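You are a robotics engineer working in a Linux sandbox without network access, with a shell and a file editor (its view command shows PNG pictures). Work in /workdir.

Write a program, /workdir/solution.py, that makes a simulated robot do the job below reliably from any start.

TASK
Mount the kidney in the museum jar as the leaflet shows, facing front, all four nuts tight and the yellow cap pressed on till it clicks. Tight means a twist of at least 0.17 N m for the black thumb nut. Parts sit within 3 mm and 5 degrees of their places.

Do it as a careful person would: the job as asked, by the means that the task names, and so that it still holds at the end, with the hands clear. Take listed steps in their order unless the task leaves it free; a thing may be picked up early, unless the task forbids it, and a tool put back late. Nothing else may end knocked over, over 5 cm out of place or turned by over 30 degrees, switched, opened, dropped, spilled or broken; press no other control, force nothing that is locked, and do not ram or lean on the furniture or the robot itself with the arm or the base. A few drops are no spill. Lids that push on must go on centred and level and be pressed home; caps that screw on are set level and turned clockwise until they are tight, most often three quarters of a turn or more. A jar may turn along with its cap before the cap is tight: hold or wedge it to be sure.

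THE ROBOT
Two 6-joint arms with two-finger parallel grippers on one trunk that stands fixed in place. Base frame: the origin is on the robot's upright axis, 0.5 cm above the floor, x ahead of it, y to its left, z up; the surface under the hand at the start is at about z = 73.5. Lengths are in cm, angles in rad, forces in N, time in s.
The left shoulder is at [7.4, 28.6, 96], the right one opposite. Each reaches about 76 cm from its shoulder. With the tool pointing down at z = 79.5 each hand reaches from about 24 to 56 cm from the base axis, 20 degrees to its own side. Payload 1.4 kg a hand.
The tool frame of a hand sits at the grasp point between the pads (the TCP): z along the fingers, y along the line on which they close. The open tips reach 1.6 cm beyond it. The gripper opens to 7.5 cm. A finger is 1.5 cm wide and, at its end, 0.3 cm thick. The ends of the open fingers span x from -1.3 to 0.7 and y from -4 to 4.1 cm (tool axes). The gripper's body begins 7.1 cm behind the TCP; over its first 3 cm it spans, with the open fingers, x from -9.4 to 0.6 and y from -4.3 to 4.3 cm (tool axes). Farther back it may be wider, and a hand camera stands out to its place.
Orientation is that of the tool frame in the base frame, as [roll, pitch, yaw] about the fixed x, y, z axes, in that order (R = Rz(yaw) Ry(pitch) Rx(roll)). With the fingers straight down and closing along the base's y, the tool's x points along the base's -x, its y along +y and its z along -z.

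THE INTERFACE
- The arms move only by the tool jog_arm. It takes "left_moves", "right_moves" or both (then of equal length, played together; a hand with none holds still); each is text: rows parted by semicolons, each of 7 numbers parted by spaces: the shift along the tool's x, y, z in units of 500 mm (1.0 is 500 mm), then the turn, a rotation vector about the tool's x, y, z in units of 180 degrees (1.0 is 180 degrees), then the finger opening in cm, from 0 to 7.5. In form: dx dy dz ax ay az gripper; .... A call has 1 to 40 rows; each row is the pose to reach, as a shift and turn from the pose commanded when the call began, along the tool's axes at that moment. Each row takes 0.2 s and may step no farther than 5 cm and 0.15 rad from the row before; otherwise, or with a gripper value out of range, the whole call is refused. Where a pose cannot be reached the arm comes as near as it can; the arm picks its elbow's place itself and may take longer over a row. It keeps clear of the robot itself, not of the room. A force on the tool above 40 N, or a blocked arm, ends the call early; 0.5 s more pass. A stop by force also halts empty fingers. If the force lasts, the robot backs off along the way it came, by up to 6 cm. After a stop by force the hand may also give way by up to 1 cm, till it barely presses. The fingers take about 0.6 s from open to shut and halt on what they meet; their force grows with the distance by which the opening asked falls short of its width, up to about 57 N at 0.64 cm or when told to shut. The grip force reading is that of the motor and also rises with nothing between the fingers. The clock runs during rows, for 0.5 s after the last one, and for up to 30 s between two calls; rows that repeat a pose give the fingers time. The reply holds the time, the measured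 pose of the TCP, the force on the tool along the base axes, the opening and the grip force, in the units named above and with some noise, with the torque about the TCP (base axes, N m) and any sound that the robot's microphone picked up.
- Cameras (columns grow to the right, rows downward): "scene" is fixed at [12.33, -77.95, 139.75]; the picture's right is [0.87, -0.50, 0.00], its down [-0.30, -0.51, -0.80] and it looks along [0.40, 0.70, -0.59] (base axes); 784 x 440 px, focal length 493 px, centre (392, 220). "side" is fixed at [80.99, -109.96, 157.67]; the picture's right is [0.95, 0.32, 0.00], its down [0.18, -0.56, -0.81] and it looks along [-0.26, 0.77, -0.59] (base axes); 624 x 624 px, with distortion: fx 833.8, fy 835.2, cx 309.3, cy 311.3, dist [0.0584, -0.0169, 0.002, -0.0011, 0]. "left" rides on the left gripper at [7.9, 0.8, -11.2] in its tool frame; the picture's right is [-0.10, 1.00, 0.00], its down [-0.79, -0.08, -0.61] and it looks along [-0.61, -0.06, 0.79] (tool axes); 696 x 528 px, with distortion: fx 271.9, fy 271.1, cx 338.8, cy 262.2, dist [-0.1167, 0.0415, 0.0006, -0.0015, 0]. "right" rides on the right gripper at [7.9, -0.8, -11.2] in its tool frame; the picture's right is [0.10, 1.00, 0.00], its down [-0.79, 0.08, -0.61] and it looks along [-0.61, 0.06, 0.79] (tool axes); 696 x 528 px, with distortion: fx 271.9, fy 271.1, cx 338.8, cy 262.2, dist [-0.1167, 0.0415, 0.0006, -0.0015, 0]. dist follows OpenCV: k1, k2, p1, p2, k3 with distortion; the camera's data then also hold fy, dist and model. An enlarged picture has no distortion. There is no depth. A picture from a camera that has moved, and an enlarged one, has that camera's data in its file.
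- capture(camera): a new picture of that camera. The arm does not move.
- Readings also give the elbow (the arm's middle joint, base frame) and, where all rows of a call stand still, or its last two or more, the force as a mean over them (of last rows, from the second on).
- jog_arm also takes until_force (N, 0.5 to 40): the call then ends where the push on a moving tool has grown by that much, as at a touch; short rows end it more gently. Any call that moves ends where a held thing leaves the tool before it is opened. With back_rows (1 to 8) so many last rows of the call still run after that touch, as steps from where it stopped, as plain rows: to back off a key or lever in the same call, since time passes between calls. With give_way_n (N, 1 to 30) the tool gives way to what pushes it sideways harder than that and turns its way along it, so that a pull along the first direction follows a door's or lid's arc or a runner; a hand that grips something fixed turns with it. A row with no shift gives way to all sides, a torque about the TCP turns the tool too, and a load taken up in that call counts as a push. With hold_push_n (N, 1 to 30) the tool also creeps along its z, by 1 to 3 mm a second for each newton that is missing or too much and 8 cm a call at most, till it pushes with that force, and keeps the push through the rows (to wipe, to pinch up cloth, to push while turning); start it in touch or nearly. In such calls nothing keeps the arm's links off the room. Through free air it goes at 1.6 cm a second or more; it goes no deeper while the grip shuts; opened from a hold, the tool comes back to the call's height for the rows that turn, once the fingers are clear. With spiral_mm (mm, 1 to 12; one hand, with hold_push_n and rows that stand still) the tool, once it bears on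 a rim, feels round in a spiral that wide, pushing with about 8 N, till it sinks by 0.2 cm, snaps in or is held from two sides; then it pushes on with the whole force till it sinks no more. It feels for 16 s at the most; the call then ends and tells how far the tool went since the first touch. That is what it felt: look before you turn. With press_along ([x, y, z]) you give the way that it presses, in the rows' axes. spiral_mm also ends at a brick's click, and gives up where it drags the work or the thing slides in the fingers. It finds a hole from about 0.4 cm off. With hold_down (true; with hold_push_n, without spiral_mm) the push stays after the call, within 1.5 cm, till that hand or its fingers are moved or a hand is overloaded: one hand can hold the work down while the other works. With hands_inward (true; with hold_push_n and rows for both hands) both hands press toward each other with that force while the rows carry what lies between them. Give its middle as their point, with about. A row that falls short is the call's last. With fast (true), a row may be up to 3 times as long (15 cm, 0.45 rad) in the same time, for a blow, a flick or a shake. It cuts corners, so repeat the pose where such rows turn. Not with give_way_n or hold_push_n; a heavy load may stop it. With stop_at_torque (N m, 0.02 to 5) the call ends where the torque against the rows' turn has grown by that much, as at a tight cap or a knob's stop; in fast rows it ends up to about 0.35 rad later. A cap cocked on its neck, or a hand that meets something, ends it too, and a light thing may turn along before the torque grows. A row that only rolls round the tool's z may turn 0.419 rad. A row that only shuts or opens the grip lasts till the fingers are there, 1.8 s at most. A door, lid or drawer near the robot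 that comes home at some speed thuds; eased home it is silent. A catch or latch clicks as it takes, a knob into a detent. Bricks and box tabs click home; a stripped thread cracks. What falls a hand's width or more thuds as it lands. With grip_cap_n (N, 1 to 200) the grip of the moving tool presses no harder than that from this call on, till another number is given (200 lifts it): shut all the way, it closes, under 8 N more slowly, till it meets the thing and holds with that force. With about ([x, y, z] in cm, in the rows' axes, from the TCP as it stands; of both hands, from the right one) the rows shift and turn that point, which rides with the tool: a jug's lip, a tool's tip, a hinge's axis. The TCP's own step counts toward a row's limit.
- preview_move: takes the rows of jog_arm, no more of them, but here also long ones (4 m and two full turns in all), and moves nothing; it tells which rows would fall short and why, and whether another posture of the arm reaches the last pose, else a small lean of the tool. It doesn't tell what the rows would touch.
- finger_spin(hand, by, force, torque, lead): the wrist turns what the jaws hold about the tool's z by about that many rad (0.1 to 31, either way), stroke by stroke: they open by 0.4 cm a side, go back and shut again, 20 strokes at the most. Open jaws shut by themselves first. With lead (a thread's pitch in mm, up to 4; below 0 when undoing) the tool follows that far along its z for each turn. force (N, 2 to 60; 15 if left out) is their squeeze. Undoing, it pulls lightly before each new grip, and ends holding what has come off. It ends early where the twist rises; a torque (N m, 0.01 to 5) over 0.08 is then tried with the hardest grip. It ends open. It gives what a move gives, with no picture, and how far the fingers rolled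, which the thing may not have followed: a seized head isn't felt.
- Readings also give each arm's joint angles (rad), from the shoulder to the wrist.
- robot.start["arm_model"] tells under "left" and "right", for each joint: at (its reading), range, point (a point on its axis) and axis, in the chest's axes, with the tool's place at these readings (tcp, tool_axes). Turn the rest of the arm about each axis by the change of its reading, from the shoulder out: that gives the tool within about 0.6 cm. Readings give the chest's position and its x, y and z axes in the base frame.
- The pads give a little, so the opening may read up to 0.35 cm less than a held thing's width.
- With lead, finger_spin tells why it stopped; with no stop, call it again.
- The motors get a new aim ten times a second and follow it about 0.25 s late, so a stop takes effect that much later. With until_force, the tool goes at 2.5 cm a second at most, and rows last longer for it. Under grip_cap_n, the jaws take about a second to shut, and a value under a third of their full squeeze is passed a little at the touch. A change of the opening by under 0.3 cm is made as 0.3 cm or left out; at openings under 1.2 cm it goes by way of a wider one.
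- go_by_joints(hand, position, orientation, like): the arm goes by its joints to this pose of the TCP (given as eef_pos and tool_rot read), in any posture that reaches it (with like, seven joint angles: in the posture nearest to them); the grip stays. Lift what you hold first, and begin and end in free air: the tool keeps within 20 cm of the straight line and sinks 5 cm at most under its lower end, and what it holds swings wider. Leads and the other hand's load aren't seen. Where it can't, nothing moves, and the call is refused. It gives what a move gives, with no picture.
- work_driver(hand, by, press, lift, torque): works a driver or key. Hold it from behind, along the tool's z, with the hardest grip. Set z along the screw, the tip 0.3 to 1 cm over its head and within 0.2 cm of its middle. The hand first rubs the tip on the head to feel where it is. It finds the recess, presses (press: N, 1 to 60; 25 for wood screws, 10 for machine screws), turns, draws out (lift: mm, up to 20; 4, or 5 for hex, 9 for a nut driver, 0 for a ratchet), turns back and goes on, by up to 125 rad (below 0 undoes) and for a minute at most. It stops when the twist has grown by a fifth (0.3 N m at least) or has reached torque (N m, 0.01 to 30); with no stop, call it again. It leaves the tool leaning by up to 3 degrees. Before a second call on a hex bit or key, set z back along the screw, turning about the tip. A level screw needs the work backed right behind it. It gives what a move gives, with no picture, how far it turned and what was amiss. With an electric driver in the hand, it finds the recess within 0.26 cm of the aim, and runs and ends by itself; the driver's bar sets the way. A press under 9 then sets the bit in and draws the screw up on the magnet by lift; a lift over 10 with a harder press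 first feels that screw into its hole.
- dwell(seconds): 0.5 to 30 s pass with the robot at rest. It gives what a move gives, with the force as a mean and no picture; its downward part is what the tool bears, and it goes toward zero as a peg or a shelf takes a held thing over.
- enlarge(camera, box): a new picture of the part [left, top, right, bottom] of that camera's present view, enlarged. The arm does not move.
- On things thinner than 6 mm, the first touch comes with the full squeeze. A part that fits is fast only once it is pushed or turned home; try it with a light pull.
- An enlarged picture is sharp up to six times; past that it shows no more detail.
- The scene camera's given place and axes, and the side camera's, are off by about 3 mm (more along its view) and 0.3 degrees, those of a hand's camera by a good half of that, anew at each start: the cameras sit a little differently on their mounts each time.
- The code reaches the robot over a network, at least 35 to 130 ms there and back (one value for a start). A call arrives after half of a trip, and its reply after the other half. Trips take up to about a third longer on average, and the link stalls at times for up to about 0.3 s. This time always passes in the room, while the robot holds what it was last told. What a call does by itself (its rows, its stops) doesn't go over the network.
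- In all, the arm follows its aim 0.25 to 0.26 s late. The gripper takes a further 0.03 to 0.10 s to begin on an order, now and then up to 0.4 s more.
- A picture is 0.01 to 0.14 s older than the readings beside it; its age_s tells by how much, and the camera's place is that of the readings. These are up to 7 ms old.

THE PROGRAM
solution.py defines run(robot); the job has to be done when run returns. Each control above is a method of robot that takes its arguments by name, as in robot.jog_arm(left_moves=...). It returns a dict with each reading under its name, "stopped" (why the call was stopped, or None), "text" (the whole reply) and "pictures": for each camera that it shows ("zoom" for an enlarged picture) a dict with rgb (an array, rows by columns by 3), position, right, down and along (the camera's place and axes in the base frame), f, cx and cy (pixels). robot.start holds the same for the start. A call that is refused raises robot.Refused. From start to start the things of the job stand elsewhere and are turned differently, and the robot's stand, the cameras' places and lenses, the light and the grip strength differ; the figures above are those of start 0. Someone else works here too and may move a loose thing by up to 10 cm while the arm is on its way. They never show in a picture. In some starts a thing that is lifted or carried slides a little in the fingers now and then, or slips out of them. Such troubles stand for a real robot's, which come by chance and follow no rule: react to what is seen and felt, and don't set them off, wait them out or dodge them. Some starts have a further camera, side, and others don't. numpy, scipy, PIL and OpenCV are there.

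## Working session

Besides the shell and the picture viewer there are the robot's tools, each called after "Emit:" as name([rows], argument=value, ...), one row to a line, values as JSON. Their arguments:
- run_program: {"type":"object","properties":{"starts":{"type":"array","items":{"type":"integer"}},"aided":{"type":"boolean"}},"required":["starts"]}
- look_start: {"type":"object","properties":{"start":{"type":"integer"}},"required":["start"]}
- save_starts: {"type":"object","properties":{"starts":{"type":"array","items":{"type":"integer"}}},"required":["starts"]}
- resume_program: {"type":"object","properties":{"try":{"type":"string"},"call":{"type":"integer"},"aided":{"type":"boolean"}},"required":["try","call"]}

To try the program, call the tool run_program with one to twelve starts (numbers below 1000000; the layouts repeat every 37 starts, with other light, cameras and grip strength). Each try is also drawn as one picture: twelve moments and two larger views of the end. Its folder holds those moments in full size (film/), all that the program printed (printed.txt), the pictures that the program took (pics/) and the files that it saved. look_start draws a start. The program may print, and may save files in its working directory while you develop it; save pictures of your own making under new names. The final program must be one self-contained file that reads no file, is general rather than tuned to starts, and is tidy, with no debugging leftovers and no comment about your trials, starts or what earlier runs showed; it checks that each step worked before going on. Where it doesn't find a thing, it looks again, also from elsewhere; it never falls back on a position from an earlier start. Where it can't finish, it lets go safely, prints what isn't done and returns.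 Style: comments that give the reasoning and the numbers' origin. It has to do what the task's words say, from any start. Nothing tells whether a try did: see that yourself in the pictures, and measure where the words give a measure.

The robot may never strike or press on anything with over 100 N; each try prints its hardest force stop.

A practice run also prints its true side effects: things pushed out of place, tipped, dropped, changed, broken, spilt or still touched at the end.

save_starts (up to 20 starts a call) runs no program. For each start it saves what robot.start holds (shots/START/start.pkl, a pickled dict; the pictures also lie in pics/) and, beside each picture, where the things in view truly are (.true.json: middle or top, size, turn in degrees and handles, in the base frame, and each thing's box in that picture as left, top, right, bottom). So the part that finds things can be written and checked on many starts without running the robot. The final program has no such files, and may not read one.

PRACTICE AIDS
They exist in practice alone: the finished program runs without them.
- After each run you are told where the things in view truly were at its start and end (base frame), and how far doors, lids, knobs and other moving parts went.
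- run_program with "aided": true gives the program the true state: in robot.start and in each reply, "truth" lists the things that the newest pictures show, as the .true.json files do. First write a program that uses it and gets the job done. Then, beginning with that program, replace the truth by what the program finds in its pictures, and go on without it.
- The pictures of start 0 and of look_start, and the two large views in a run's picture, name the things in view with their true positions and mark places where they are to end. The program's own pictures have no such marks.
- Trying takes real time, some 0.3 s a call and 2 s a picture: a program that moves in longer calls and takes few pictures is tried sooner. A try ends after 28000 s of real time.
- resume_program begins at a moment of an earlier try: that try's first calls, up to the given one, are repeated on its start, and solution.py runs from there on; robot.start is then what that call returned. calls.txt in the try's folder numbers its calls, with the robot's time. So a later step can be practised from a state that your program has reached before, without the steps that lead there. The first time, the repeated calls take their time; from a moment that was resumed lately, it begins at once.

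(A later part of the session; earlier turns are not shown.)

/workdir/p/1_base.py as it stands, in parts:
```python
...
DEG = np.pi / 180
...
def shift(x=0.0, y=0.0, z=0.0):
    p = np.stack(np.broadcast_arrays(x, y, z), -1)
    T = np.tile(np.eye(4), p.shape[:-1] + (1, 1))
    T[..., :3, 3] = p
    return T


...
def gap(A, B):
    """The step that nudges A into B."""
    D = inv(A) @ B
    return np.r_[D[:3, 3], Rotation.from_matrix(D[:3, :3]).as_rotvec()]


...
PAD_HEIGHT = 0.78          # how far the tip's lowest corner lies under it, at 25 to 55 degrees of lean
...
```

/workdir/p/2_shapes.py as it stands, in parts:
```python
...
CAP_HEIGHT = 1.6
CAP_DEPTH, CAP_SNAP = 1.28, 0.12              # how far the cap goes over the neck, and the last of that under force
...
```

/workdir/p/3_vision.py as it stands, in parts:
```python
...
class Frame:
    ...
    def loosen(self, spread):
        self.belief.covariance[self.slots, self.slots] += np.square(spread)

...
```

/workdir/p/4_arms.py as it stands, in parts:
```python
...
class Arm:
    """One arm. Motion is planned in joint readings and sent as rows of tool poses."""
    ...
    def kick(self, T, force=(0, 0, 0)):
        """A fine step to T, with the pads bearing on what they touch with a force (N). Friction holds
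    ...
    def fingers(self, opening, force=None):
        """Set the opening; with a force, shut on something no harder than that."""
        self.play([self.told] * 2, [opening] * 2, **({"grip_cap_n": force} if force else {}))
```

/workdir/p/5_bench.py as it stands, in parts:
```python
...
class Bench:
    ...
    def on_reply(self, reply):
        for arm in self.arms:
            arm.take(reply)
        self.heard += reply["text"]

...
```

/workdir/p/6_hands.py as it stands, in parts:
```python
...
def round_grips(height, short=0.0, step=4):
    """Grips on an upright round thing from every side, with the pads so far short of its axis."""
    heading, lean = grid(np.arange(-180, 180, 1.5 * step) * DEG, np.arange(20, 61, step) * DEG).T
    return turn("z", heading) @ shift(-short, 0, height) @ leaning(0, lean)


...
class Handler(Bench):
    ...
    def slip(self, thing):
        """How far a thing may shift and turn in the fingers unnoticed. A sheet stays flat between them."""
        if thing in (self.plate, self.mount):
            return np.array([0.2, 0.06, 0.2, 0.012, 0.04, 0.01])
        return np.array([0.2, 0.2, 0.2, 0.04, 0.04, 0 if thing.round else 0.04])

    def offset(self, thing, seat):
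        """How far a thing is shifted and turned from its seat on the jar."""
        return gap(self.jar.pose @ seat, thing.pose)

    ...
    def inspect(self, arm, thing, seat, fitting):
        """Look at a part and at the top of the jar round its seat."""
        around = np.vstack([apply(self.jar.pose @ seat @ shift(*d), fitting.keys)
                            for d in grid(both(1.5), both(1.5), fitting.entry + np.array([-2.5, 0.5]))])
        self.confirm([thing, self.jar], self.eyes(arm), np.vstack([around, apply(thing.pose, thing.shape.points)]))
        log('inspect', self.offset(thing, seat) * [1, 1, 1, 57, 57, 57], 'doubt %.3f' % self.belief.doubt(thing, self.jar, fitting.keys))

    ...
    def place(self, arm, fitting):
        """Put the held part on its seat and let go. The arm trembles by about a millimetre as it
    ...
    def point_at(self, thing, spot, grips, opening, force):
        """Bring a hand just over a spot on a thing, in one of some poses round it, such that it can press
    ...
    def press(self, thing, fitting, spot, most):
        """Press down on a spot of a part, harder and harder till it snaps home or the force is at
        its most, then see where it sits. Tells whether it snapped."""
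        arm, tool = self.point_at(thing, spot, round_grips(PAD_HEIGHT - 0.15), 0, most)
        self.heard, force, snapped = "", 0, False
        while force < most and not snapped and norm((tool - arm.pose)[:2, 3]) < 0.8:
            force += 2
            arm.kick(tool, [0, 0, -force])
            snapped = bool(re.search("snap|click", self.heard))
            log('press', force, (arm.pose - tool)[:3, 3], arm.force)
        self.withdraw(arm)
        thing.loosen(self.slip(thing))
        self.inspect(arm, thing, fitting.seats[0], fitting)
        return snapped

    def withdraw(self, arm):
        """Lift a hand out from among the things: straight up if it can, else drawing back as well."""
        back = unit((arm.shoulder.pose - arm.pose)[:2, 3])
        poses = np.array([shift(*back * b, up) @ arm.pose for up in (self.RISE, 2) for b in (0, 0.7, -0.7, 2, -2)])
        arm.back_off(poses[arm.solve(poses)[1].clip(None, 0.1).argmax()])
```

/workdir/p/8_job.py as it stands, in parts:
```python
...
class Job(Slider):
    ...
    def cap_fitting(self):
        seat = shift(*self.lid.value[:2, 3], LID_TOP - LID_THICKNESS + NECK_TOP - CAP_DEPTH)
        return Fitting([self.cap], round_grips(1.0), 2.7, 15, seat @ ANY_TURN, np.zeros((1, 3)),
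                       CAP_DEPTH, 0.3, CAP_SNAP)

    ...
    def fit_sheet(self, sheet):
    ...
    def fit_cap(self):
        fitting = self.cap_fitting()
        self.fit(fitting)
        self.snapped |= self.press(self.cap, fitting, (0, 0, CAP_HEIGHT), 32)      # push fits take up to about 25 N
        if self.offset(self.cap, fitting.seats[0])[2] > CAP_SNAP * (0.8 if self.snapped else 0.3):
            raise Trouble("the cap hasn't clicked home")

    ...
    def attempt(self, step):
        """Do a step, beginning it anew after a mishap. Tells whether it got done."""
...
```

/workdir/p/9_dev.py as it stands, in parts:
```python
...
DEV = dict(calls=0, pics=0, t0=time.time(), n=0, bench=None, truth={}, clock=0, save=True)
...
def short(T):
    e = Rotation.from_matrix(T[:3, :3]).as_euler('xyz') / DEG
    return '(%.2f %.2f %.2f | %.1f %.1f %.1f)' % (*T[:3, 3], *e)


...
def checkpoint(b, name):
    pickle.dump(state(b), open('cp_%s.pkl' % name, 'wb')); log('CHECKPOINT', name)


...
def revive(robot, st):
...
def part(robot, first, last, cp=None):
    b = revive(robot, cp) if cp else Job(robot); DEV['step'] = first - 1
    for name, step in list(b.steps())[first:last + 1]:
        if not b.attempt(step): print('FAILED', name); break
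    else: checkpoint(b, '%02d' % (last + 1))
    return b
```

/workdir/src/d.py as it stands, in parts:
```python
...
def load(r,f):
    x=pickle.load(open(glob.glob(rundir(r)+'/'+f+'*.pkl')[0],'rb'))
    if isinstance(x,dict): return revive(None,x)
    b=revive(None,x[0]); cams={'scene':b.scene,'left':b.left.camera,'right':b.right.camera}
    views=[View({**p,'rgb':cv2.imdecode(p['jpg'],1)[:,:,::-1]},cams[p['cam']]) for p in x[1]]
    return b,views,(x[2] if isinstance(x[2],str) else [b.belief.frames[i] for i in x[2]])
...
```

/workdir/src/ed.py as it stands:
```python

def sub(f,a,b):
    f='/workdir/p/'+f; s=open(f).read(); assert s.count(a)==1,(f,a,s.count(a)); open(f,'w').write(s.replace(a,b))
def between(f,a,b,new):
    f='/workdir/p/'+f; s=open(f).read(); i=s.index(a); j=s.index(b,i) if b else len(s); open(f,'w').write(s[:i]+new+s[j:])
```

View /workdir/v/m.jpg

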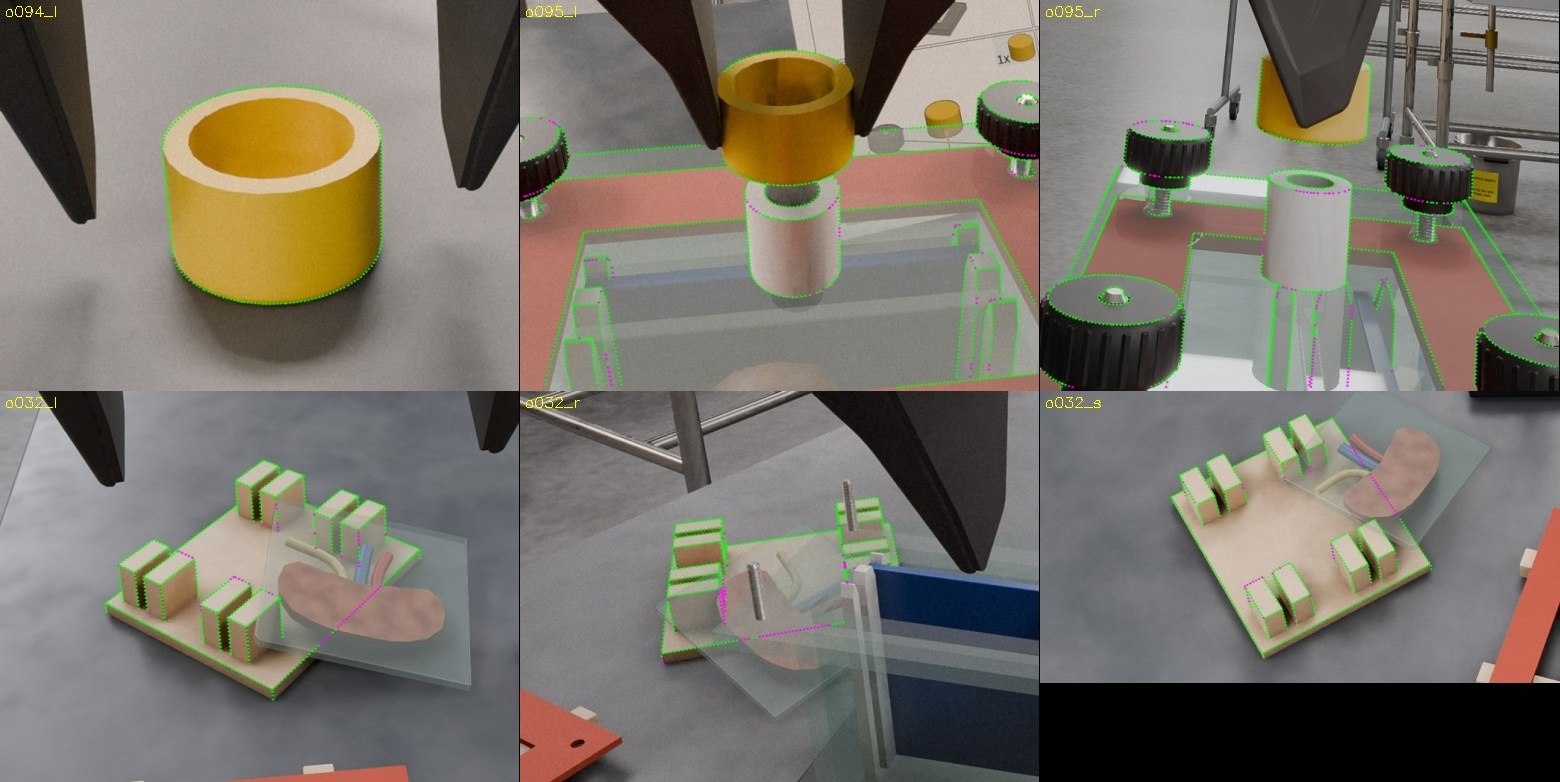

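```bash
cd /workdir && for r in 86 85 87 91 94; do echo == $r; grep -v CHECKPOINT runs/047_start$r/log.txt | sed 's/  */ /g' | cut -c1-150 | grep -m1 -B4 'TROUBLE'; done; grep -A14 -m1 TROUBLE runs/047_start86/log.txt | sed 's/  */ /g' | cut -c1-150 | tail -13
```

```text
== 86
[328 458s] o041 0.2s r:0.94 lid (47.91 -32.23 -0.00 | 0.0 -0.0 -100.8) d0.02
[333 462s] o042 0.1s r:0.86 lid (47.91 -32.23 -0.00 | 0.0 -0.0 -100.8) d0.00
[342 468s] shut 1.9
[346 476s] < jog_arm stopped in row 10 (right hand): the held thing left the tool; the commanded pose is now the measured one ['heard: thud', 'stopped
[346 476s] TROUBLE the right arm stopped in row 10 (right hand): the held thing left the tool; the commanded pose is now the measured one
== 85
[807 1730s] ===== STEP 11 nut 4 on and tight clock 1268.0 MB 218
[807 1731s] grip right 3.141059315855312 (0.39 0.23 1.89 | 180.0 24.0 30.0)
[812 1737s] o074 0.3s r:0.02 nut (35.54 -24.99 0.00 | 0.0 0.0 -180.0) d0.00
[815 1740s] o075 1.4s r:0.02 s:-0.01 nut (35.54 -24.99 0.00 | 0.0 0.0 -180.0) d0.00
[815 1740s] TROUBLE I don't see the nut where it should be
== 87
[1004 2102s] ===== STEP 12 the cap pressed on clock 1535.8 MB 218
[1004 2102s] grip right 3.7523326078587433 (0.57 0.00 1.82 | 180.0 32.0 0.0)
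[1009 2107s] o079 0.3s r:0.00 cap (48.72 -33.88 0.00 | 0.0 0.0 180.0) d0.00
[1012 2110s] o080 0.8s r:-0.00 s:- cap (48.72 -33.88 0.00 | 0.0 0.0 180.0) d0.00
[1012 2110s] TROUBLE I don't see the cap where it should be
== 91
[1021 2087s] ===== STEP 12 the cap pressed on clock 1577.0 MB 218
[1021 2088s] grip right 3.589985481800028 (0.63 0.00 1.78 | 180.0 36.0 0.0)
[1026 2093s] o089 0.3s r:-0.00 cap (41.33 -30.37 0.00 | 0.0 0.0 -180.0) d0.00
[1029 2097s] o090 1.6s r:0.00 s:-0.00 cap (41.33 -30.37 0.00 | 0.0 0.0 -180.0) d0.00
[1029 2097s] TROUBLE I don't see the cap where it should be
== 94
[311 474s] ===== STEP 7 the lid on the gasket clock 359.0 MB 218
[311 474s] grip right 3.202639705934189 (0.07 -0.62 2.68 | 180.0 36.0 -84.0)
[318 488s] o037 0.4s r:-0.02 lid (59.29 -23.55 -0.00 | 0.0 -0.0 -21.1) d0.00
[320 491s] o038 0.5s r:-0.03 lid (59.29 -23.55 -0.00 | 0.0 -0.0 -21.1) d0.00
[320 491s] TROUBLE I don't see the lid where it should be
[358 492s] o044 0.7s l:0.91 r:0.91 s:0.92 holder (62.72 10.25 -0.00 | 0.0 -0.0 -70.4) d0.10
[362 498s] o045 0.7s l:0.78/0.95 r:0.78/0.94 s:0.78/0.97 jar (49.66 -6.99 -0.00 | 0.0 0.0 -90.9) d0.02; gasket (-0.00 0.08 14.01 | 0.1 0.0 0.0) d0.00
[366 504s] o046 0.4s l:0.87 r:0.96 s:0.88 lid (49.20 -32.21 0.00 | 0.0 0.0 -104.9) d0.03
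[368 505s] o047 0.2s s:0.98 cap (32.98 -38.51 0.00 | 0.0 -0.0 180.0) d0.01
[372 509s] o048 0.4s l:0.87 r:0.83 s:0.97 nut (37.46 -25.43 0.00 | 0.0 0.0 -180.0) d0.01
[376 514s] o049 0.4s l:0.85 r:0.84 s:0.97 nut (39.58 -18.48 0.00 | 0.0 0.0 -180.0) d0.00
[379 516s] o050 0.3s l:0.86 r:0.85 nut (34.79 -18.99 0.00 | 0.0 0.0 180.0) d0.01
[382 519s] o051 0.2s l:0.89 r:0.85 nut (30.81 -12.76 -0.00 | 0.0 0.0 -180.0) d0.01
[382 520s] grip right 3.0330540570218147 (-0.08 -0.38 2.82 | -180.0 20.0 -102.0)
[387 525s] o052 0.1s r:0.94 lid (49.18 -32.21 0.00 | 0.0 0.0 -104.9) d0.01
[392 529s] o053 0.4s r:0.88 lid (49.19 -32.20 0.00 | 0.0 0.0 -104.9) d0.01
[398 534s] shut 1.9
[409 555s] o054 2.6s r:0.87/0.72/0.90 l:0.74/0.80/0.88 lid (0.55 -0.00 2.76 | 160.8 -4.3 -101.3) d0.05; jar (49.47 -6.88 -0.00 | 0.0 0.0 -90.3) d0.19;
```

```bash
cd /workdir && cat p/2_shapes.py; sed -n 1,159p p/1_base.py
```

```text
# ---------------------------------------------------------------------------
# Shapes. Sizes in cm, measured on close-up pictures from several sides. Each
# thing has its origin under its middle, x along its long side and z up; the
# jar's label and the kidney face -y.
# ---------------------------------------------------------------------------

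# How an outline shows: the change of colour from outside to inside (zeros: any
# change), and the grey levels a pixel at which it counts as clear.
LOOKS = {"dark": ([-1 / 3] * 3, 3.0), "bright": ([1 / 3] * 3, 3.0), "red": ([1, -0.5, -0.5], 5.0),
         "blue": ([-0.8, -0.2, 1], 3.0), "yellow": ([0.5, 0.5, -1], 5.0), "wood": ([1, 0, -0.7], 3.0),
         "plain": ([0, 0, 0], 2.5), "steel": ([0, 0, 0], 5.0), "glass": ([0, 0, 0], 1.3)}

STUDS = np.array([[-6.8, 3.9], [6.8, -3.9], [6.8, 3.9], [-6.8, -3.9]])   # crosswise, as nuts are tightened
STUD_TOP = 16.73
JAR_FLOOR = 2.2
FLANGE_TOP = 14.0
FRONT_GROOVE, REAR_GROOVE = 0.355, 1.955      # y of their middles; they are 0.62 wide
SHEET_HEIGHT = 11.2
GASKET_THICKNESS, LID_THICKNESS = 0.4, 0.8
LID_TOP = FLANGE_TOP + GASKET_THICKNESS + LID_THICKNESS
NECK_TOP = 2.8
REST_HEIGHT = 1.4
NUT_HEIGHT, NUT_WIDTH = 1.4, 2.5
THREAD_START, PITCH = 0.48, 0.08              # a nut slides down its stud to this height over the lid; M5
CAP_HEIGHT = 1.6
CAP_DEPTH, CAP_SNAP = 1.28, 0.12              # how far the cap goes over the neck, and the last of that under force


def both(half):
    return -half, half


def lathe(profile, x=0.0, y=0.0, n=32):
    """Points on upright circles, given as (radius, z)."""
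    a = np.arange(n) * 2 * np.pi / n
    return np.vstack([np.c_[x + r * np.cos(a), y + r * np.sin(a), np.full(n, z)] for r, z in profile])


def rectangle(half_x, half_y, z):
    return grid(both(half_x), both(half_y), [z])[[0, 1, 3, 2]]


class Shape:
    """Edges to look for, solids that hide what lies behind them, and boxes to keep clear of."""

    def __init__(self):
        self.edges = np.zeros((0, 18))
        self.solids = []
        self.boxes = np.zeros((0, 3, 2))
        self.points = np.zeros((0, 3))

    def add(self, edges, look, weight, crease):
        """Edges are (end, end, normal, normal). Facets of a round side make no crease."""
        tint, level = LOOKS[look]
        rows = [np.r_[a, b, m, n, tint, level, weight, crease * (np.dot(m, n) < 0.6)] for a, b, m, n in edges]
        self.edges = np.vstack([self.edges, rows])

    def convex(self, points, look=None, weight=1.0, crease=0.0, solid=True, above=-np.inf):
        """A convex part. Edges no higher than `above` are left out: shadows blur them."""
        hull = ConvexHull(points)
        planes = hull.equations
        if solid:
            self.solids.append(np.unique(planes.round(5), axis=0))
        if look:
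            edges = [(*points[np.delete(hull.simplices[i], k)], planes[i, :3], planes[j, :3])
                     for i, neighbours in enumerate(hull.neighbors) for k, j in enumerate(neighbours)
                     if j > i and planes[i, :3] @ planes[j, :3] < 0.99999]
            self.add([e for e in edges if max(e[0][2], e[1][2]) > above + 1e-3], look, weight, crease)

    def opening(self, rim, look, weight=1.0, crease=1.0):
        """The rim of a hole in a top face."""
        edges = []
        for a, b in zip(rim, np.roll(rim, -1, 0)):
            wall = unit(np.cross(b - a, [0, 0, 1]))
            edges.append((a, b, [0, 0, 1], wall * np.sign(wall @ (rim.mean(0) - a))))
        self.add(edges, look, weight, crease)

    def distance(self, points):
        """From each point to the nearest solid, or a little less."""
        return np.min([(points @ planes[:, :3].T + planes[:, 3]).max(-1) for planes in self.solids], 0)

    def box(self, x, y, z):
        """Room that the thing takes up. Returns the corners; points every 1.5 cm mark the box's edges."""
        self.boxes = np.vstack([self.boxes, [np.sort([x, y, z])]])
        points = grid(*[np.linspace(a, b, int(abs(b - a) / 1.5) + 2) for a, b in (x, y, z)])
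        on_faces = sum(np.isin(points[:, i], ends) for i, ends in enumerate((x, y, z)))
        self.points = np.vstack([self.points, points[on_faces >= 2]])
        return grid(x, y, z)


def jar_shape():
    s = Shape()
    s.box(both(9), both(6.5), (0, 1.52))
    s.box(both(5.8), both(3.4), (1.52, FLANGE_TOP))
    s.convex(np.vstack([grid(both(9), both(6.38), (0.12, 1.4)), grid(both(8.88), both(6.5), (0.12, 1.4)),
                        grid(both(8.88), both(6.38), (0, 1.52))]), "dark", above=0.12)
    s.convex(s.box(both(8.2), both(5.3), (13.2, FLANGE_TOP)), "glass", 0.7, 0.5, solid=False)
    for x in (-5.2, -4.6), (4.6, 5.2):
        for a, b in (-0.46, 0.04), (0.67, 1.64), (2.27, 2.8):
            s.convex(np.vstack([grid(x, (a, b), (JAR_FLOOR, 13.1)), grid(x, (a + 0.2, b - 0.2), [13.71])]),
                     "plain", 0.6, 0.5)
    for x, y in STUDS:
        s.box((x - 0.25, x + 0.25), (y - 0.25, y + 0.25), (FLANGE_TOP, STUD_TOP))
        s.convex(lathe([(0.25, FLANGE_TOP), (0.25, STUD_TOP - 0.17), (0.14, STUD_TOP)], x, y, 16), "steel", 1.5)
    return s


def holder_shape():
    s = Shape()
    s.convex(s.box(both(7), both(6), (0, 0.78)), "wood", crease=0.5, above=0)
    for x in (-6.38, -3.62), (3.62, 6.38):
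        for y in (-4.0, -2.73), (-2.06, -0.83), (2.0, 3.28), (3.94, 5.18):
            s.convex(s.box(x, y, (0.78, 3.38)), "steel", 0.5, 1.0, above=0.78)
    return s


def plate_shape():
    s = Shape()
    s.convex(s.box(both(5.1), both(0.22), (0, SHEET_HEIGHT)), "blue", crease=0.3)
    return s


def mount_shape():
    s = Shape()
    s.convex(s.box(both(5.1), both(0.23), (0, SHEET_HEIGHT)), "glass", crease=0.6, solid=False)
    for x, depth, z in [((-2.9, 1.2), 0.95, (3.2, 8.2)), ((-2.6, 1.2), 1.35, (2.4, 9)), ((-2.2, 0.8), 2.05, (1.5, 9.7)),
                        ((-1.6, 0.8), 1.4, (1, 10.15)), ((1, 3.05), 1.05, (1, 5)), ((1, 3.6), 1.2, (5, 7.3))]:
        s.box(x, (-depth, -0.23), z)        # the kidney, then its ureter and its vessels
    # The kidney is a low dome on this outline (x, z). It is known less well than the glass.
    outline = np.array([(-3, 5.6), (-2.92, 7.4), (-2.5, 9), (-1.5, 10), (-0.45, 10.22), (0.5, 10), (1.05, 9.2),
                        (1, 2), (0.55, 1.25), (-0.4, 0.98), (-1.5, 1.2), (-2.45, 2.2), (-2.92, 3.8)])
    middle = np.array([-1, 5.6])
    s.convex(np.vstack([np.insert(middle + (outline - middle) * scale, 1, y, axis=1) for y, scale in
                        ((-0.23, 1), (-0.9, (0.97, 0.98)), (-1.6, (0.7, 0.9)), (-2.05, (0.25, 0.7)))]), "red", 0.3)
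    return s


def gasket_shape():
    s = Shape()
    z = (0, GASKET_THICKNESS)
    s.convex(s.box(both(8.2), both(5.3), z), "red", crease=0.3, solid=False)
    s.opening(rectangle(5.19, 2.8, GASKET_THICKNESS), "red", crease=0.3)
    for side in -1, 1:
        s.convex(grid(both(8.2), (2.8 * side, 5.3 * side), z))
        s.convex(grid((5.19 * side, 8.2 * side), both(5.3), z))
    for x, y in STUDS:
        s.opening(lathe([(0.3, GASKET_THICKNESS)], x, y), "red", 2.0)
    return s


def rest_shape():
    s = Shape()
    s.box(both(3.6), both(1.2), (0, 0.8))
    for x in (-5, -3.6), (3.6, 5):
        s.convex(s.box(x, both(6.2), (0, REST_HEIGHT)))
    return s


def lid_shape():
    s = Shape()
    s.convex(s.box(both(8.2), both(5.3), (0, LID_THICKNESS)), "glass", crease=0.7, solid=False)
    s.box(both(1), both(1), (LID_THICKNESS, NECK_TOP))
    s.convex(lathe([(1.0, LID_THICKNESS), (1.0, NECK_TOP)]), "steel", 2.0, 1.0)
    s.opening(lathe([(0.58, NECK_TOP)]), "steel", 2.0)
    for x, y in STUDS:
        s.opening(lathe([(0.32, LID_THICKNESS)], x, y), "glass")
    return s


def nut_shape():
    s = Shape()
    s.box(both(1.1), both(1.1), (0, NUT_HEIGHT))
    s.convex(lathe([(0.75, 0), (0.75, 0.45)]), "dark", 0.7)
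    s.convex(lathe([(1.17, 0.42), (1.28, 0.52), (1.28, 1.2), (1.17, 1.3)]), "dark", 0.5)
    s.convex(lathe([(1.17, 1.3), (1.17, NUT_HEIGHT)]), "plain", 1.0, 1.0, above=1.3)      # its top shines grey
    s.opening(lathe([(0.275, NUT_HEIGHT)]), "bright", 2.0)
    return s


def cap_shape():
    s = Shape()
    s.box(both(1.2), both(1.2), (0, CAP_HEIGHT))
    s.convex(lathe([(1.35, 0), (1.35, 1.5), (1.25, CAP_HEIGHT)]), "yellow")
    return s


# A finger from its tip to its root: tool z, the x of its two edges, and its thickness.
FINGER = np.array([(1.6, -0.55, 0.45, 0.22), (0, -1.75, 0.65, 0.48), (-1, -2.45, 0.67, 0.65), (-3, -3.9, 0.75, 1.33),
                   (-4.4, -5.3, 0.85, 1.85), (-5.7, -9.3, 1.0, 2.4), (-9, -9.4, 1.0, 2.4)])


def finger_outline(opening):
    """The fingertips as the hand's own camera sees them: the mean over many mountings of the camera."""
    s = Shape()
    path = np.array([(-2.39, 0, -0.94), (-1.74, 0, 0.08), (-0.49, 0, 1.44), (0.47, 0.02, 1.47), (0.61, 0.23, 1.45),
                     (0.64, 0.46, 0.03), (0.66, 0.69, -1.34), (0.72, 1.31, -3.01)]) + [-0.04, opening / 2, -0.02]
    for side in -1, 1:
        for a, b in zip(path * [1, side, 1], path[1:] * [1, side, 1]):
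            to_eye = unit([7.9, 0, -11.2] - a)
            out = 0.1 * side * unit(np.cross(to_eye, b - a))
            s.add([(a, b, out + to_eye, out - to_eye)], "dark", 1, 0)
    return s


@lru_cache
def hand_shape(opening):
    """What of a hand hides things, with 1 mm to spare."""
    s = Shape()
    for side in -1, 1:
        for part in FINGER[:3], FINGER[2:5], FINGER[4:]:
            s.convex(np.vstack([grid((a - 0.1, b + 0.1), side * (opening / 2 + np.array([-0.1, t + 0.1])), [z + 0.1])
                                for z, a, b, t in part]))
    s.convex(grid((-9.4, 0.8), both(4.6), (-6.3, -10.1)))
    s.convex(grid((-8, -1.2), both(3.3), (-10, -24)))
    s.convex(grid((-1.2, 7), both(1.2), (-11.8, -13)))
    s.convex(grid((6.9, 10.1), both(2), (-10.7, -13.9)))
    return s


@lru_cache
def hand_balls(opening):
    """A hand as balls (x, y, z, radius): points on the fingers, then body, motor and camera."""
    balls = []
    for z in 1.6, 1.0, 0.4, -0.3, -1, -1.8, -2.6, -3.5, -4.4, -5.1, -5.7, -7.3, -9:
        a, b, thickness = (np.interp(-z, -FINGER[:, 0], FINGER[:, i]) for i in (1, 2, 3))
        y = opening / 2 + np.array([0, thickness])
        balls.append(grid(np.linspace(a, b, min(int(b - a) + 2, 6)), np.r_[y, -y], [z], [0]))
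    return np.vstack(balls + [grid((-7.8, -4.4, -1), (-2.7, 0, 2.7), [-8.6], [1.8]),
                              grid((-8.8, -6, -2.8, 0), both(3.7), [-7.7], [0.8]),
                              grid([-4.4], [0], (-11.5, -15), [3.4]), CAMERA_BALLS])


# The camera and its bracket on the tool, the wrist on the fourth joint and the forearm on the third, as balls.
CAMERA_BALLS = np.array([(1.5, 0, -12, 1), (3, 0, -12, 1), (5, 0, -12, 1), (8.3, 0, -12, 2)])
WRIST_BALLS = np.array([(0, 0, 0, 4.2), (3.7, 0, 1.5, 4), (7.4, 0, 0, 3.5), (7.4, 0, 3, 4), (7.4, 0, 6.5, 4)])
FOREARM_BALLS = np.array([(0, 0, 0, 5.5)] + [(x, 0, 6, 4) for x in (4, 8, 12, 16, 20)])

# Where the robot won't let these balls go, as mapped with preview_move: its stand and its mast, and the upper arm.
BODY = np.array([[(-20, 18), (-45, 45), (0, 92)], [(-5, 5), (-5, 5), (0, 160)]], float)
UPPER_ARM = np.array([[(-4, 4), (-4, 4), (-4, 30)]], float)


def arm_shape(q):
    """What of an arm hides things, seen from its shoulder: upper arm, forearm and wrist."""
    s, frames = Shape(), links(q)
    s.convex(apply(frames[1], grid(both(4.5), both(4.5), (-4, 31))))
    s.convex(apply(frames[2], grid((-2, 27), both(4), (0, 10))))
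    s.convex(apply(frames[3], grid((-3.5, 11), both(4), (-3.5, 10))))
    return s


"""Mount the kidney in the museum jar, in the order of the leaflet.

HEADER
"""
import re
from contextlib import suppress
from dataclasses import dataclass, replace
from functools import lru_cache

import cv2
import numpy as np
from scipy.linalg import block_diag
from scipy.spatial import ConvexHull
from scipy.spatial.distance import cdist
from scipy.spatial.transform import Rotation

DEG = np.pi / 180


class Trouble(Exception):
    """A step did not work out."""


class Slipped(Trouble):
    """The fingers lost their hold on something."""


# ---------------------------------------------------------------------------
# Poses are 4 x 4 matrices. These helpers broadcast over arrays of them.
# ---------------------------------------------------------------------------

def shift(x=0.0, y=0.0, z=0.0):
    p = np.stack(np.broadcast_arrays(x, y, z), -1)
    T = np.tile(np.eye(4), p.shape[:-1] + (1, 1))
    T[..., :3, 3] = p
    return T


def turn(axis, angle):
    i, j = {"x": (1, 2), "y": (2, 0), "z": (0, 1)}[axis]
    T = np.tile(np.eye(4), np.shape(angle) + (1, 1))
    T[..., i, i] = T[..., j, j] = np.cos(angle)
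    T[..., j, i] = np.sin(angle)
    T[..., i, j] = -np.sin(angle)
    return T


inv = np.linalg.inv


def apply(T, points):
    """Points (n x 3) carried by a pose, or by each of several poses."""
    return np.asarray(points, float) @ np.swapaxes(T[..., :3, :3], -1, -2) + T[..., None, :3, 3]


def nudge(T, step):
    """T after a shift and a rotation vector, both in its own axes."""
    D = shift(*step[:3])
    D[:3, :3] = Rotation.from_rotvec(step[3:]).as_matrix()
    return T @ D


def gap(A, B):
    """The step that nudges A into B."""
    D = inv(A) @ B
    return np.r_[D[:3, 3], Rotation.from_matrix(D[:3, :3]).as_rotvec()]


def norm(v):
    return np.linalg.norm(v, axis=-1)


def unit(v):
    return np.asarray(v, float) / np.maximum(norm(v), 1e-12)[..., None]


def yaw_of(T):
    return np.arctan2(T[..., 1, 0], T[..., 0, 0])


def wrap(angle):
    return (angle + np.pi) % (2 * np.pi) - np.pi


def grid(*values):
    """All combinations of the given values, one to a row."""
    return np.stack(np.meshgrid(*values, indexing="ij"), -1).reshape(-1, len(values)).astype(float)


# ---------------------------------------------------------------------------
# Kinematics. Lengths and limits are those of robot.start["arm_model"], with
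# each joint counted from the posture in which the upper arm stands upright and
# the forearm and the hand point straight ahead.
# ---------------------------------------------------------------------------

SHOULDERS = {"left": shift(6, 30, 96), "right": shift(6, -30, 96)}
JOINTS = [("z", (0, 0, 0)), ("y", (2, 0, 0)), ("y", (0, 0, 26.4)),
          ("y", (24.5, 0, 6)), ("z", (7.4, 0, 0)), ("x", (0, 0, 0))]
WRIST_TO_TOOL = shift(16.63, 0, -4.4) @ turn("y", np.pi / 2)
LOWEST = np.array([-2.5, -1.535, -1.3, -1.535, -1.535, -2.059])      # the elbow stays just short of straight
HIGHEST = np.array([2.5, 2.059, 1.483, 1.535, 1.535, 2.059])
PAD = (-0.05, 0.0, 1.0)    # the middle of a fingertip's gripping face, in tool axes
PAD_HEIGHT = 0.78          # how far the tip's lowest corner lies under it, at 25 to 55 degrees of lean


def links(q):
    """The frames of the six joints and of the tool, seen from the shoulder."""
    T, frames = np.eye(4), []
    for i, (axis, offset) in enumerate(JOINTS):
        T = T @ shift(*offset) @ turn(axis, q[..., i])
        frames.append(T)
    return frames + [T @ WRIST_TO_TOOL]


def forward(q):
    return links(q)[-1]


def inverse(T):
    """Joint angles (elbow up) for tool poses seen from the shoulder, and the reach left over."""
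    W = T @ inv(WRIST_TO_TOOL)
    swing = np.arctan2(W[..., 1, 3], W[..., 0, 3])
    W = turn("z", -swing) @ W
    pitch = np.arctan2(-W[..., 2, 0], W[..., 0, 0])
    out = W[..., 0, 3] - 2 - 7.4 * np.cos(pitch)
    up = W[..., 2, 3] + 7.4 * np.sin(pitch)
    upper, fore, span = 26.4, np.hypot(24.5, 6), np.hypot(out, up)
    bend = np.arccos(np.clip((span ** 2 - upper ** 2 - fore ** 2) / (2 * upper * fore), -1, 1))
    shoulder = np.arctan2(out, up) - np.arctan2(fore * np.sin(bend), upper + fore * np.cos(bend))
    elbow = bend - np.arctan2(24.5, 6)
    q = np.stack([swing, shoulder, elbow, pitch - shoulder - elbow,
                  np.arcsin(np.clip(W[..., 1, 0], -1, 1)), np.arctan2(-W[..., 1, 2], W[..., 1, 1])], -1)
    return q, upper + fore - span


def jacobian(q, point=(0, 0, 0)):
    """How a point of the tool shifts and turns (shoulder axes) with each joint."""
    *frames, tool = links(q)
    axes = np.array([F[:3, "xyz".index(axis)] for F, (axis, _) in zip(frames, JOINTS)])
    levers = apply(tool, [point]) - [F[:3, 3] for F in frames]
    return np.vstack([np.cross(axes, levers).T, axes.T])


def weight_torques(q):
    """What the arm's own weight puts on each joint (N m), from rough masses of its links."""
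    frames = links(q)
    p = [F[..., :3, 3] / 100 for F in frames]
    masses = [(1, 1.2, (p[1] + p[2]) / 2), (2, 0.9, (p[2] + p[3]) / 2),
              (3, 0.8, 0.3 * p[3] + 0.7 * p[4]), (5, 0.8, p[5] + 0.08 * frames[5][..., :3, 0])]
    return np.stack([sum((np.cross(at - p[j], [0, 0, -9.8 * kg]) * frames[j][..., :3, "xyz".index(axis)]).sum(-1)
                         for link, kg, at in masses if link >= j)
                     for j, (axis, _) in enumerate(JOINTS)], -1)


def leaning(heading, lean):
    """A tool with its pads at the origin, closing level, leant from straight down toward a heading."""
    return turn("z", heading) @ turn("y", np.pi - lean) @ inv(shift(*PAD))
```

```bash
cd /workdir && grep -E '^\[(1060|1077|1082) ' runs/047_start85/log.txt | cut -c1-100; sed -n '1070,1084p' runs/047_start85/calls.txt | cut -c1-220; ls runs/047_start85/ | grep -v '^[os][0-9]' | tr '\n' ' '
```

```text
[1060 2359s] o096 10.4s r:0.76/0.96/0.86/0.91/-/0.93/-/- l:0.61/0.92/0.90/0.96/0.85/0.89/0.82/0.75 s
[1060 2359s] inspect [-0.03 -0.03  0.13  0.24 -0.01 -0.  ] doubt 0.006
[1077 2383s]   < jog_arm None ['heard: snap']
[1077 2383s] press 2 [-0.08  0.07  0.07] [3.1 2.1 2.5]
[1082 2400s] o099 11.6s r:0.79/0.95/0.85/0.93/-/0.92/-/- l:0.63/0.94/0.91/0.96/0.84/0.89/0.82/0.76 s
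[1082 2400s] inspect [ -0.03   0.04   0.13   0.31  -0.18 -83.57] doubt 0.006
[1082 2400s] TROUBLE the cap hasn't clicked home
1070 1715.9 s jog_arm
1071 1716.9 s jog_arm
1072 1718.0 s jog_arm
1073 1719.0 s jog_arm
1074 1720.1 s jog_arm
1075 1721.2 s dwell
1076 1721.4 s enlarge
1077 1723.4 s jog_arm
1078 1725.5 s jog_arm
1079 1726.6 s dwell
1080 1726.9 s enlarge
1081 1727.1 s enlarge
1082 1727.3 s enlarge
1083 1739.0 s dwell
1084 1742.5 s jog_arm
calls.txt cp_02.pkl cp_03.pkl cp_04.pkl cp_05.pkl cp_06.pkl cp_07.pkl cp_08.pkl cp_09.pkl cp_10.pkl cp_11.pkl cp_12.pkl film film.png g01_gasket.pkl g02_holder.pkl g03_jar.pkl g04_lid.pkl g05_cap.pkl g06_nut.pkl g07_nut.pkl g08_nut.pkl g09_nut.pkl g10_nut.pkl log.txt pics printed.txt solution.py 
```

```bash
cd /workdir && cat > t4.py <<'E'
def capz(robot):
    r=robot.capture(camera='scene')
    t=r['truth']; t=t if isinstance(t,list) else t
    return [(x['name'],x.get('middle')) for x in (t if isinstance(t,list) else sum(t.values(),[])) if 'cap' in x['name'] or 'lid' in x['name']]
def run(robot):
    st=pickle.load(open('/workdir/runs/047_start85/s099.pkl','rb'))[0]
    b=revive(robot,st); f=b.cap_fitting()
    try: print(capz(robot))
    except Exception as e: print('ERR',e, str(robot.capture(camera='scene')['truth'])[:600])
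    b.inspect(b.right,b.cap,f.seats[0],f)
    arm,tool=b.point_at(b.cap,(0,0,CAP_HEIGHT),round_grips(PAD_HEIGHT-0.15),0,32)
    print(arm.side,short(tool),arm.q)
    for force in list(range(2,50,3)):
        try: arm.kick(tool,[0,0,-force])
        except Trouble as e: print(e); break
        print(force,(arm.pose-tool)[:3,3],gap(tool,arm.pose)[3:]/DEG,arm.force,arm.torque,arm.told-arm.q,'snap' in DEV['last']['text'])
    robot.capture(camera='left'); robot.capture(camera='scene')
    b.withdraw(arm); b.cap.loosen(b.slip(b.cap)); b.inspect(arm,b.cap,f.seats[0],f); print(b.offset(b.cap,f.seats[0]))
E
./mk t4.py
```

```text
(no output)
```

Emit:
resume_program(try="047_start85", call=1082, aided=true)

```text
start 85: the program ran to its end; ended at 1777 s after 44 calls; force stops 1, the hardest at 40 N; side effects: none; picture: runs/048_start85/film.png
truly, at the start (base frame, cm): blue backing plate middle [56.8, 16.5, 81.0], turned -93.0 degrees; kidney mount middle [49.8, 16.8, 81.0], turned -93.0 degrees; red fibre gasket middle [38.1, 13.2, 76.2], turned -96.0 degrees; clear jar lid middle [51.5, -31.5, 76.0], turned 99.0 degrees; black thumb nut middle [28.8, -23.3, 75.3], turned 23.0 degrees; black thumb nut middle [34.0, -35.2, 75.3], turned 0.0 degrees; black thumb nut middle [34.6, -25.3, 75.3], turned 77.0 degrees; black thumb nut middle [38.0, -30.5, 75.3], turned -30.0 degrees; yellow filler cap middle [42.4, -44.3, 75.4], turned 134.0 degrees; museum jar middle [48.2, -7.5, 83.0], turned -96.0 degrees; gasket rest middle [38.1, 13.2, 75.3], turned -96.0 degrees; plate holder middle [53.3, 16.7, 76.3], turned -93.0 degrees
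truly, at the end (base frame, cm): blue backing plate middle [49.9, -7.7, 82.4], turned -97.0 degrees; kidney mount middle [47.4, -7.4, 82.4], turned -97.0 degrees; red fibre gasket middle [48.0, -7.5, 88.8], turned -97.0 degrees; clear jar lid middle [48.0, -7.5, 90.4], turned 83.0 degrees; black thumb nut middle [43.2, -13.7, 90.5], turned 34.0 degrees; black thumb nut middle [44.9, -0.2, 90.5], turned -63.0 degrees; black thumb nut middle [51.0, -14.7, 90.5], turned -44.0 degrees; black thumb nut middle [52.7, -1.2, 90.5], turned -109.0 degrees; yellow filler cap middle [48.0, -7.5, 91.5], turned 132.0 degrees; museum jar middle [47.9, -7.5, 83.0], turned -97.0 degrees; gasket rest middle [38.1, 13.2, 75.3], turned -96.0 degrees; plate holder middle [53.1, 16.5, 76.3], turned -89.0 degrees; leaflet middle [82.9, -26.3, 87.9], turned -77.0 degrees
[('clear jar lid', None), ('yellow filler cap', None)]
right (48.43 -7.04 94.09 | 180.0 24.0 180.0) [ 0.53  0.63 -0.42  1.01 -0.22  0.46]
2 [-0.12 -0.01  0.01] [ 0.05  0.37 -0.26] [0.2 1.  2.8] [ 0.02 -0.01 -0.03] [-0.    0.01  0.    0.    0.    0.  ] False
5 [-0.13 -0.05 -0.07] [0.17 0.54 0.11] [-4.9 -2.5  2.2] [ 0.   -0.11 -0.08] [0.   0.03 0.01 0.02 0.01 0.  ] False
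8 [-0.16 -0.07 -0.12] [ 0.09  0.43 -0.1 ] [-4.2 -3.1  4.4] [ 0.05 -0.02  0.06] [-0.    0.05  0.02  0.04  0.01  0.  ] False
11 [-0.18 -0.04 -0.13] [ 0.02  0.51 -0.13] [ 0.9  1.  11.7] [ 0.04 -0.05  0.02] [-0.    0.07  0.03  0.05  0.02  0.  ] False
14 [-0.22 -0.   -0.15] [ 0.08  0.67 -0.22] [ 4.4  1.9 15.1] [-0.03  0.08  0.05] [-0.    0.08  0.04  0.06  0.02  0.  ] False
17 [-0.32 -0.1  -0.28] [ 0.23  1.05 -0.25] [-3.6 -3.6 13.8] [ 0.02 -0.12 -0.02] [0.   0.09 0.06 0.07 0.03 0.  ] False
20 [-0.31 -0.08 -0.31] [ 0.2   1.   -0.24] [-0.2 -0.3 18.4] [ 0.09 -0.09 -0.03] [-0.    0.11  0.06  0.09  0.03  0.01] False
23 [-0.45 -0.15 -0.5 ] [ 0.33  1.43 -0.32] [-1.4 -0.4 21.1] [ 0.01 -0.12 -0.06] [0.   0.13 0.07 0.1  0.03 0.01] False
26 [-0.54 -0.18 -0.56] [ 0.42  1.63 -0.26] [-0.7 -0.6 23.3] [ 0.02 -0.1   0.02] [-0.    0.14  0.08  0.12  0.04  0.  ] False
29 [-0.6  -0.19 -1.01] [ 0.5   2.19 -0.45] [ 0.3 -0.5 25.8] [ 0.13 -0.14  0.  ] [0.   0.15 0.09 0.13 0.04 0.  ] False
32 [-0.61 -0.24 -1.11] [ 0.7   2.51 -0.36] [ 0.3  1.5 29.7] [ 0.11 -0.14 -0.01] [0.   0.16 0.11 0.14 0.05 0.01] False
35 [-0.65 -0.22 -1.16] [ 0.69  2.55 -0.53] [-0.6 -1.4 31. ] [ 0.01 -0.11 -0.01] [-0.    0.18  0.11  0.16  0.05  0.01] False
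38 [-0.67 -0.22 -1.2 ] [ 0.66  2.49 -0.4 ] [ 1.2 -1.4 34.4] [ 0.12 -0.2   0.02] [0.   0.2  0.12 0.18 0.06 0.01] False
41 [-0.7  -0.19 -1.25] [ 0.67  2.62 -0.47] [ 0.2 -0.4 35.8] [ 0.14 -0.24 -0.01] [-0.    0.22  0.13  0.19  0.06  0.  ] False
the right arm stopped in row 2 (right hand): the force on the tool passed its limit at 40 N (the readings are from after the stop); the commanded pose is now the measured one
[-0.03  0.04  0.13  0.   -0.   -1.47]
```

```bash
cd /workdir && python - <<'E'
import sys; sys.path.insert(0,'src')
from ed import sub
sub('6_hands.py','''        self.heard, force, snapped = "", 0, False
        while''','''        self.heard, force, snapped = "", 0, False
        for height in 0.3, 0.2, 0.12, 0.05:      # a knock could make it latch before it is all the way down
            arm.kick(shift(z=height) @ tool)
        while''')
sub('8_job.py','''        self.snapped |= self.press(self.cap, fitting, (0, 0, CAP_HEIGHT), 32)      # push fits take up to about 25 N
        if self.offset(self.cap, fitting.seats[0])[2] > CAP_SNAP * (0.8 if self.snapped else 0.3):''','''        self.snapped = self.snapped or self.press(self.cap, fitting, (0, 0, CAP_HEIGHT), 36)      # it takes up to about 25 N
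        if not self.snapped and self.offset(self.cap, fitting.seats[0])[2] > 0.3 * CAP_SNAP:''')
E
cat > t4.py <<'E'
def run(robot):
    import zlib
    rng=np.random.default_rng(zlib.crc32(robot.start['text'].encode()))
    b=part(robot,0,1); which=int(rng.random()<0.5)
    if which: b.attempt(lambda: b.fit_sheet(b.plate))
    sheet=[b.plate,b.mount][which]; share=rng.uniform(0.12,0.9)
    play=Arm.play; place=Handler.place; travel=Bench.travel
    class Done(Exception): pass
    def dropping(arm,postures,openings=None,**o):
        if arm.held and DEV.get('armed') and len(postures)>6:
            n=int(len(postures)*share)+1
            with suppress(Trouble): play(arm,postures[:n+1],[0]*(n-1)+[1.5]*len(postures[n-1:n+1]),**o)
            raise Done
        return play(arm,postures,openings,**o)
    def armed(s,arm,f):
        DEV['armed']=True; return place(s,arm,f)
    Arm.play=dropping; Handler.place=armed
    try: b.fit_sheet(sheet)
    except Done: pass
    Arm.play=play
    arm=[a for a in b.arms if a.held][0]; arm.fingers(0,50); b.on_reply(b.robot.dwell(seconds=1.5))
    checkpoint(b,'drop'); print('dropped',sheet.name,'%.2f'%share,'call',DEV['calls'])
E
./mk t4.py
```

```text
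(no output)
```

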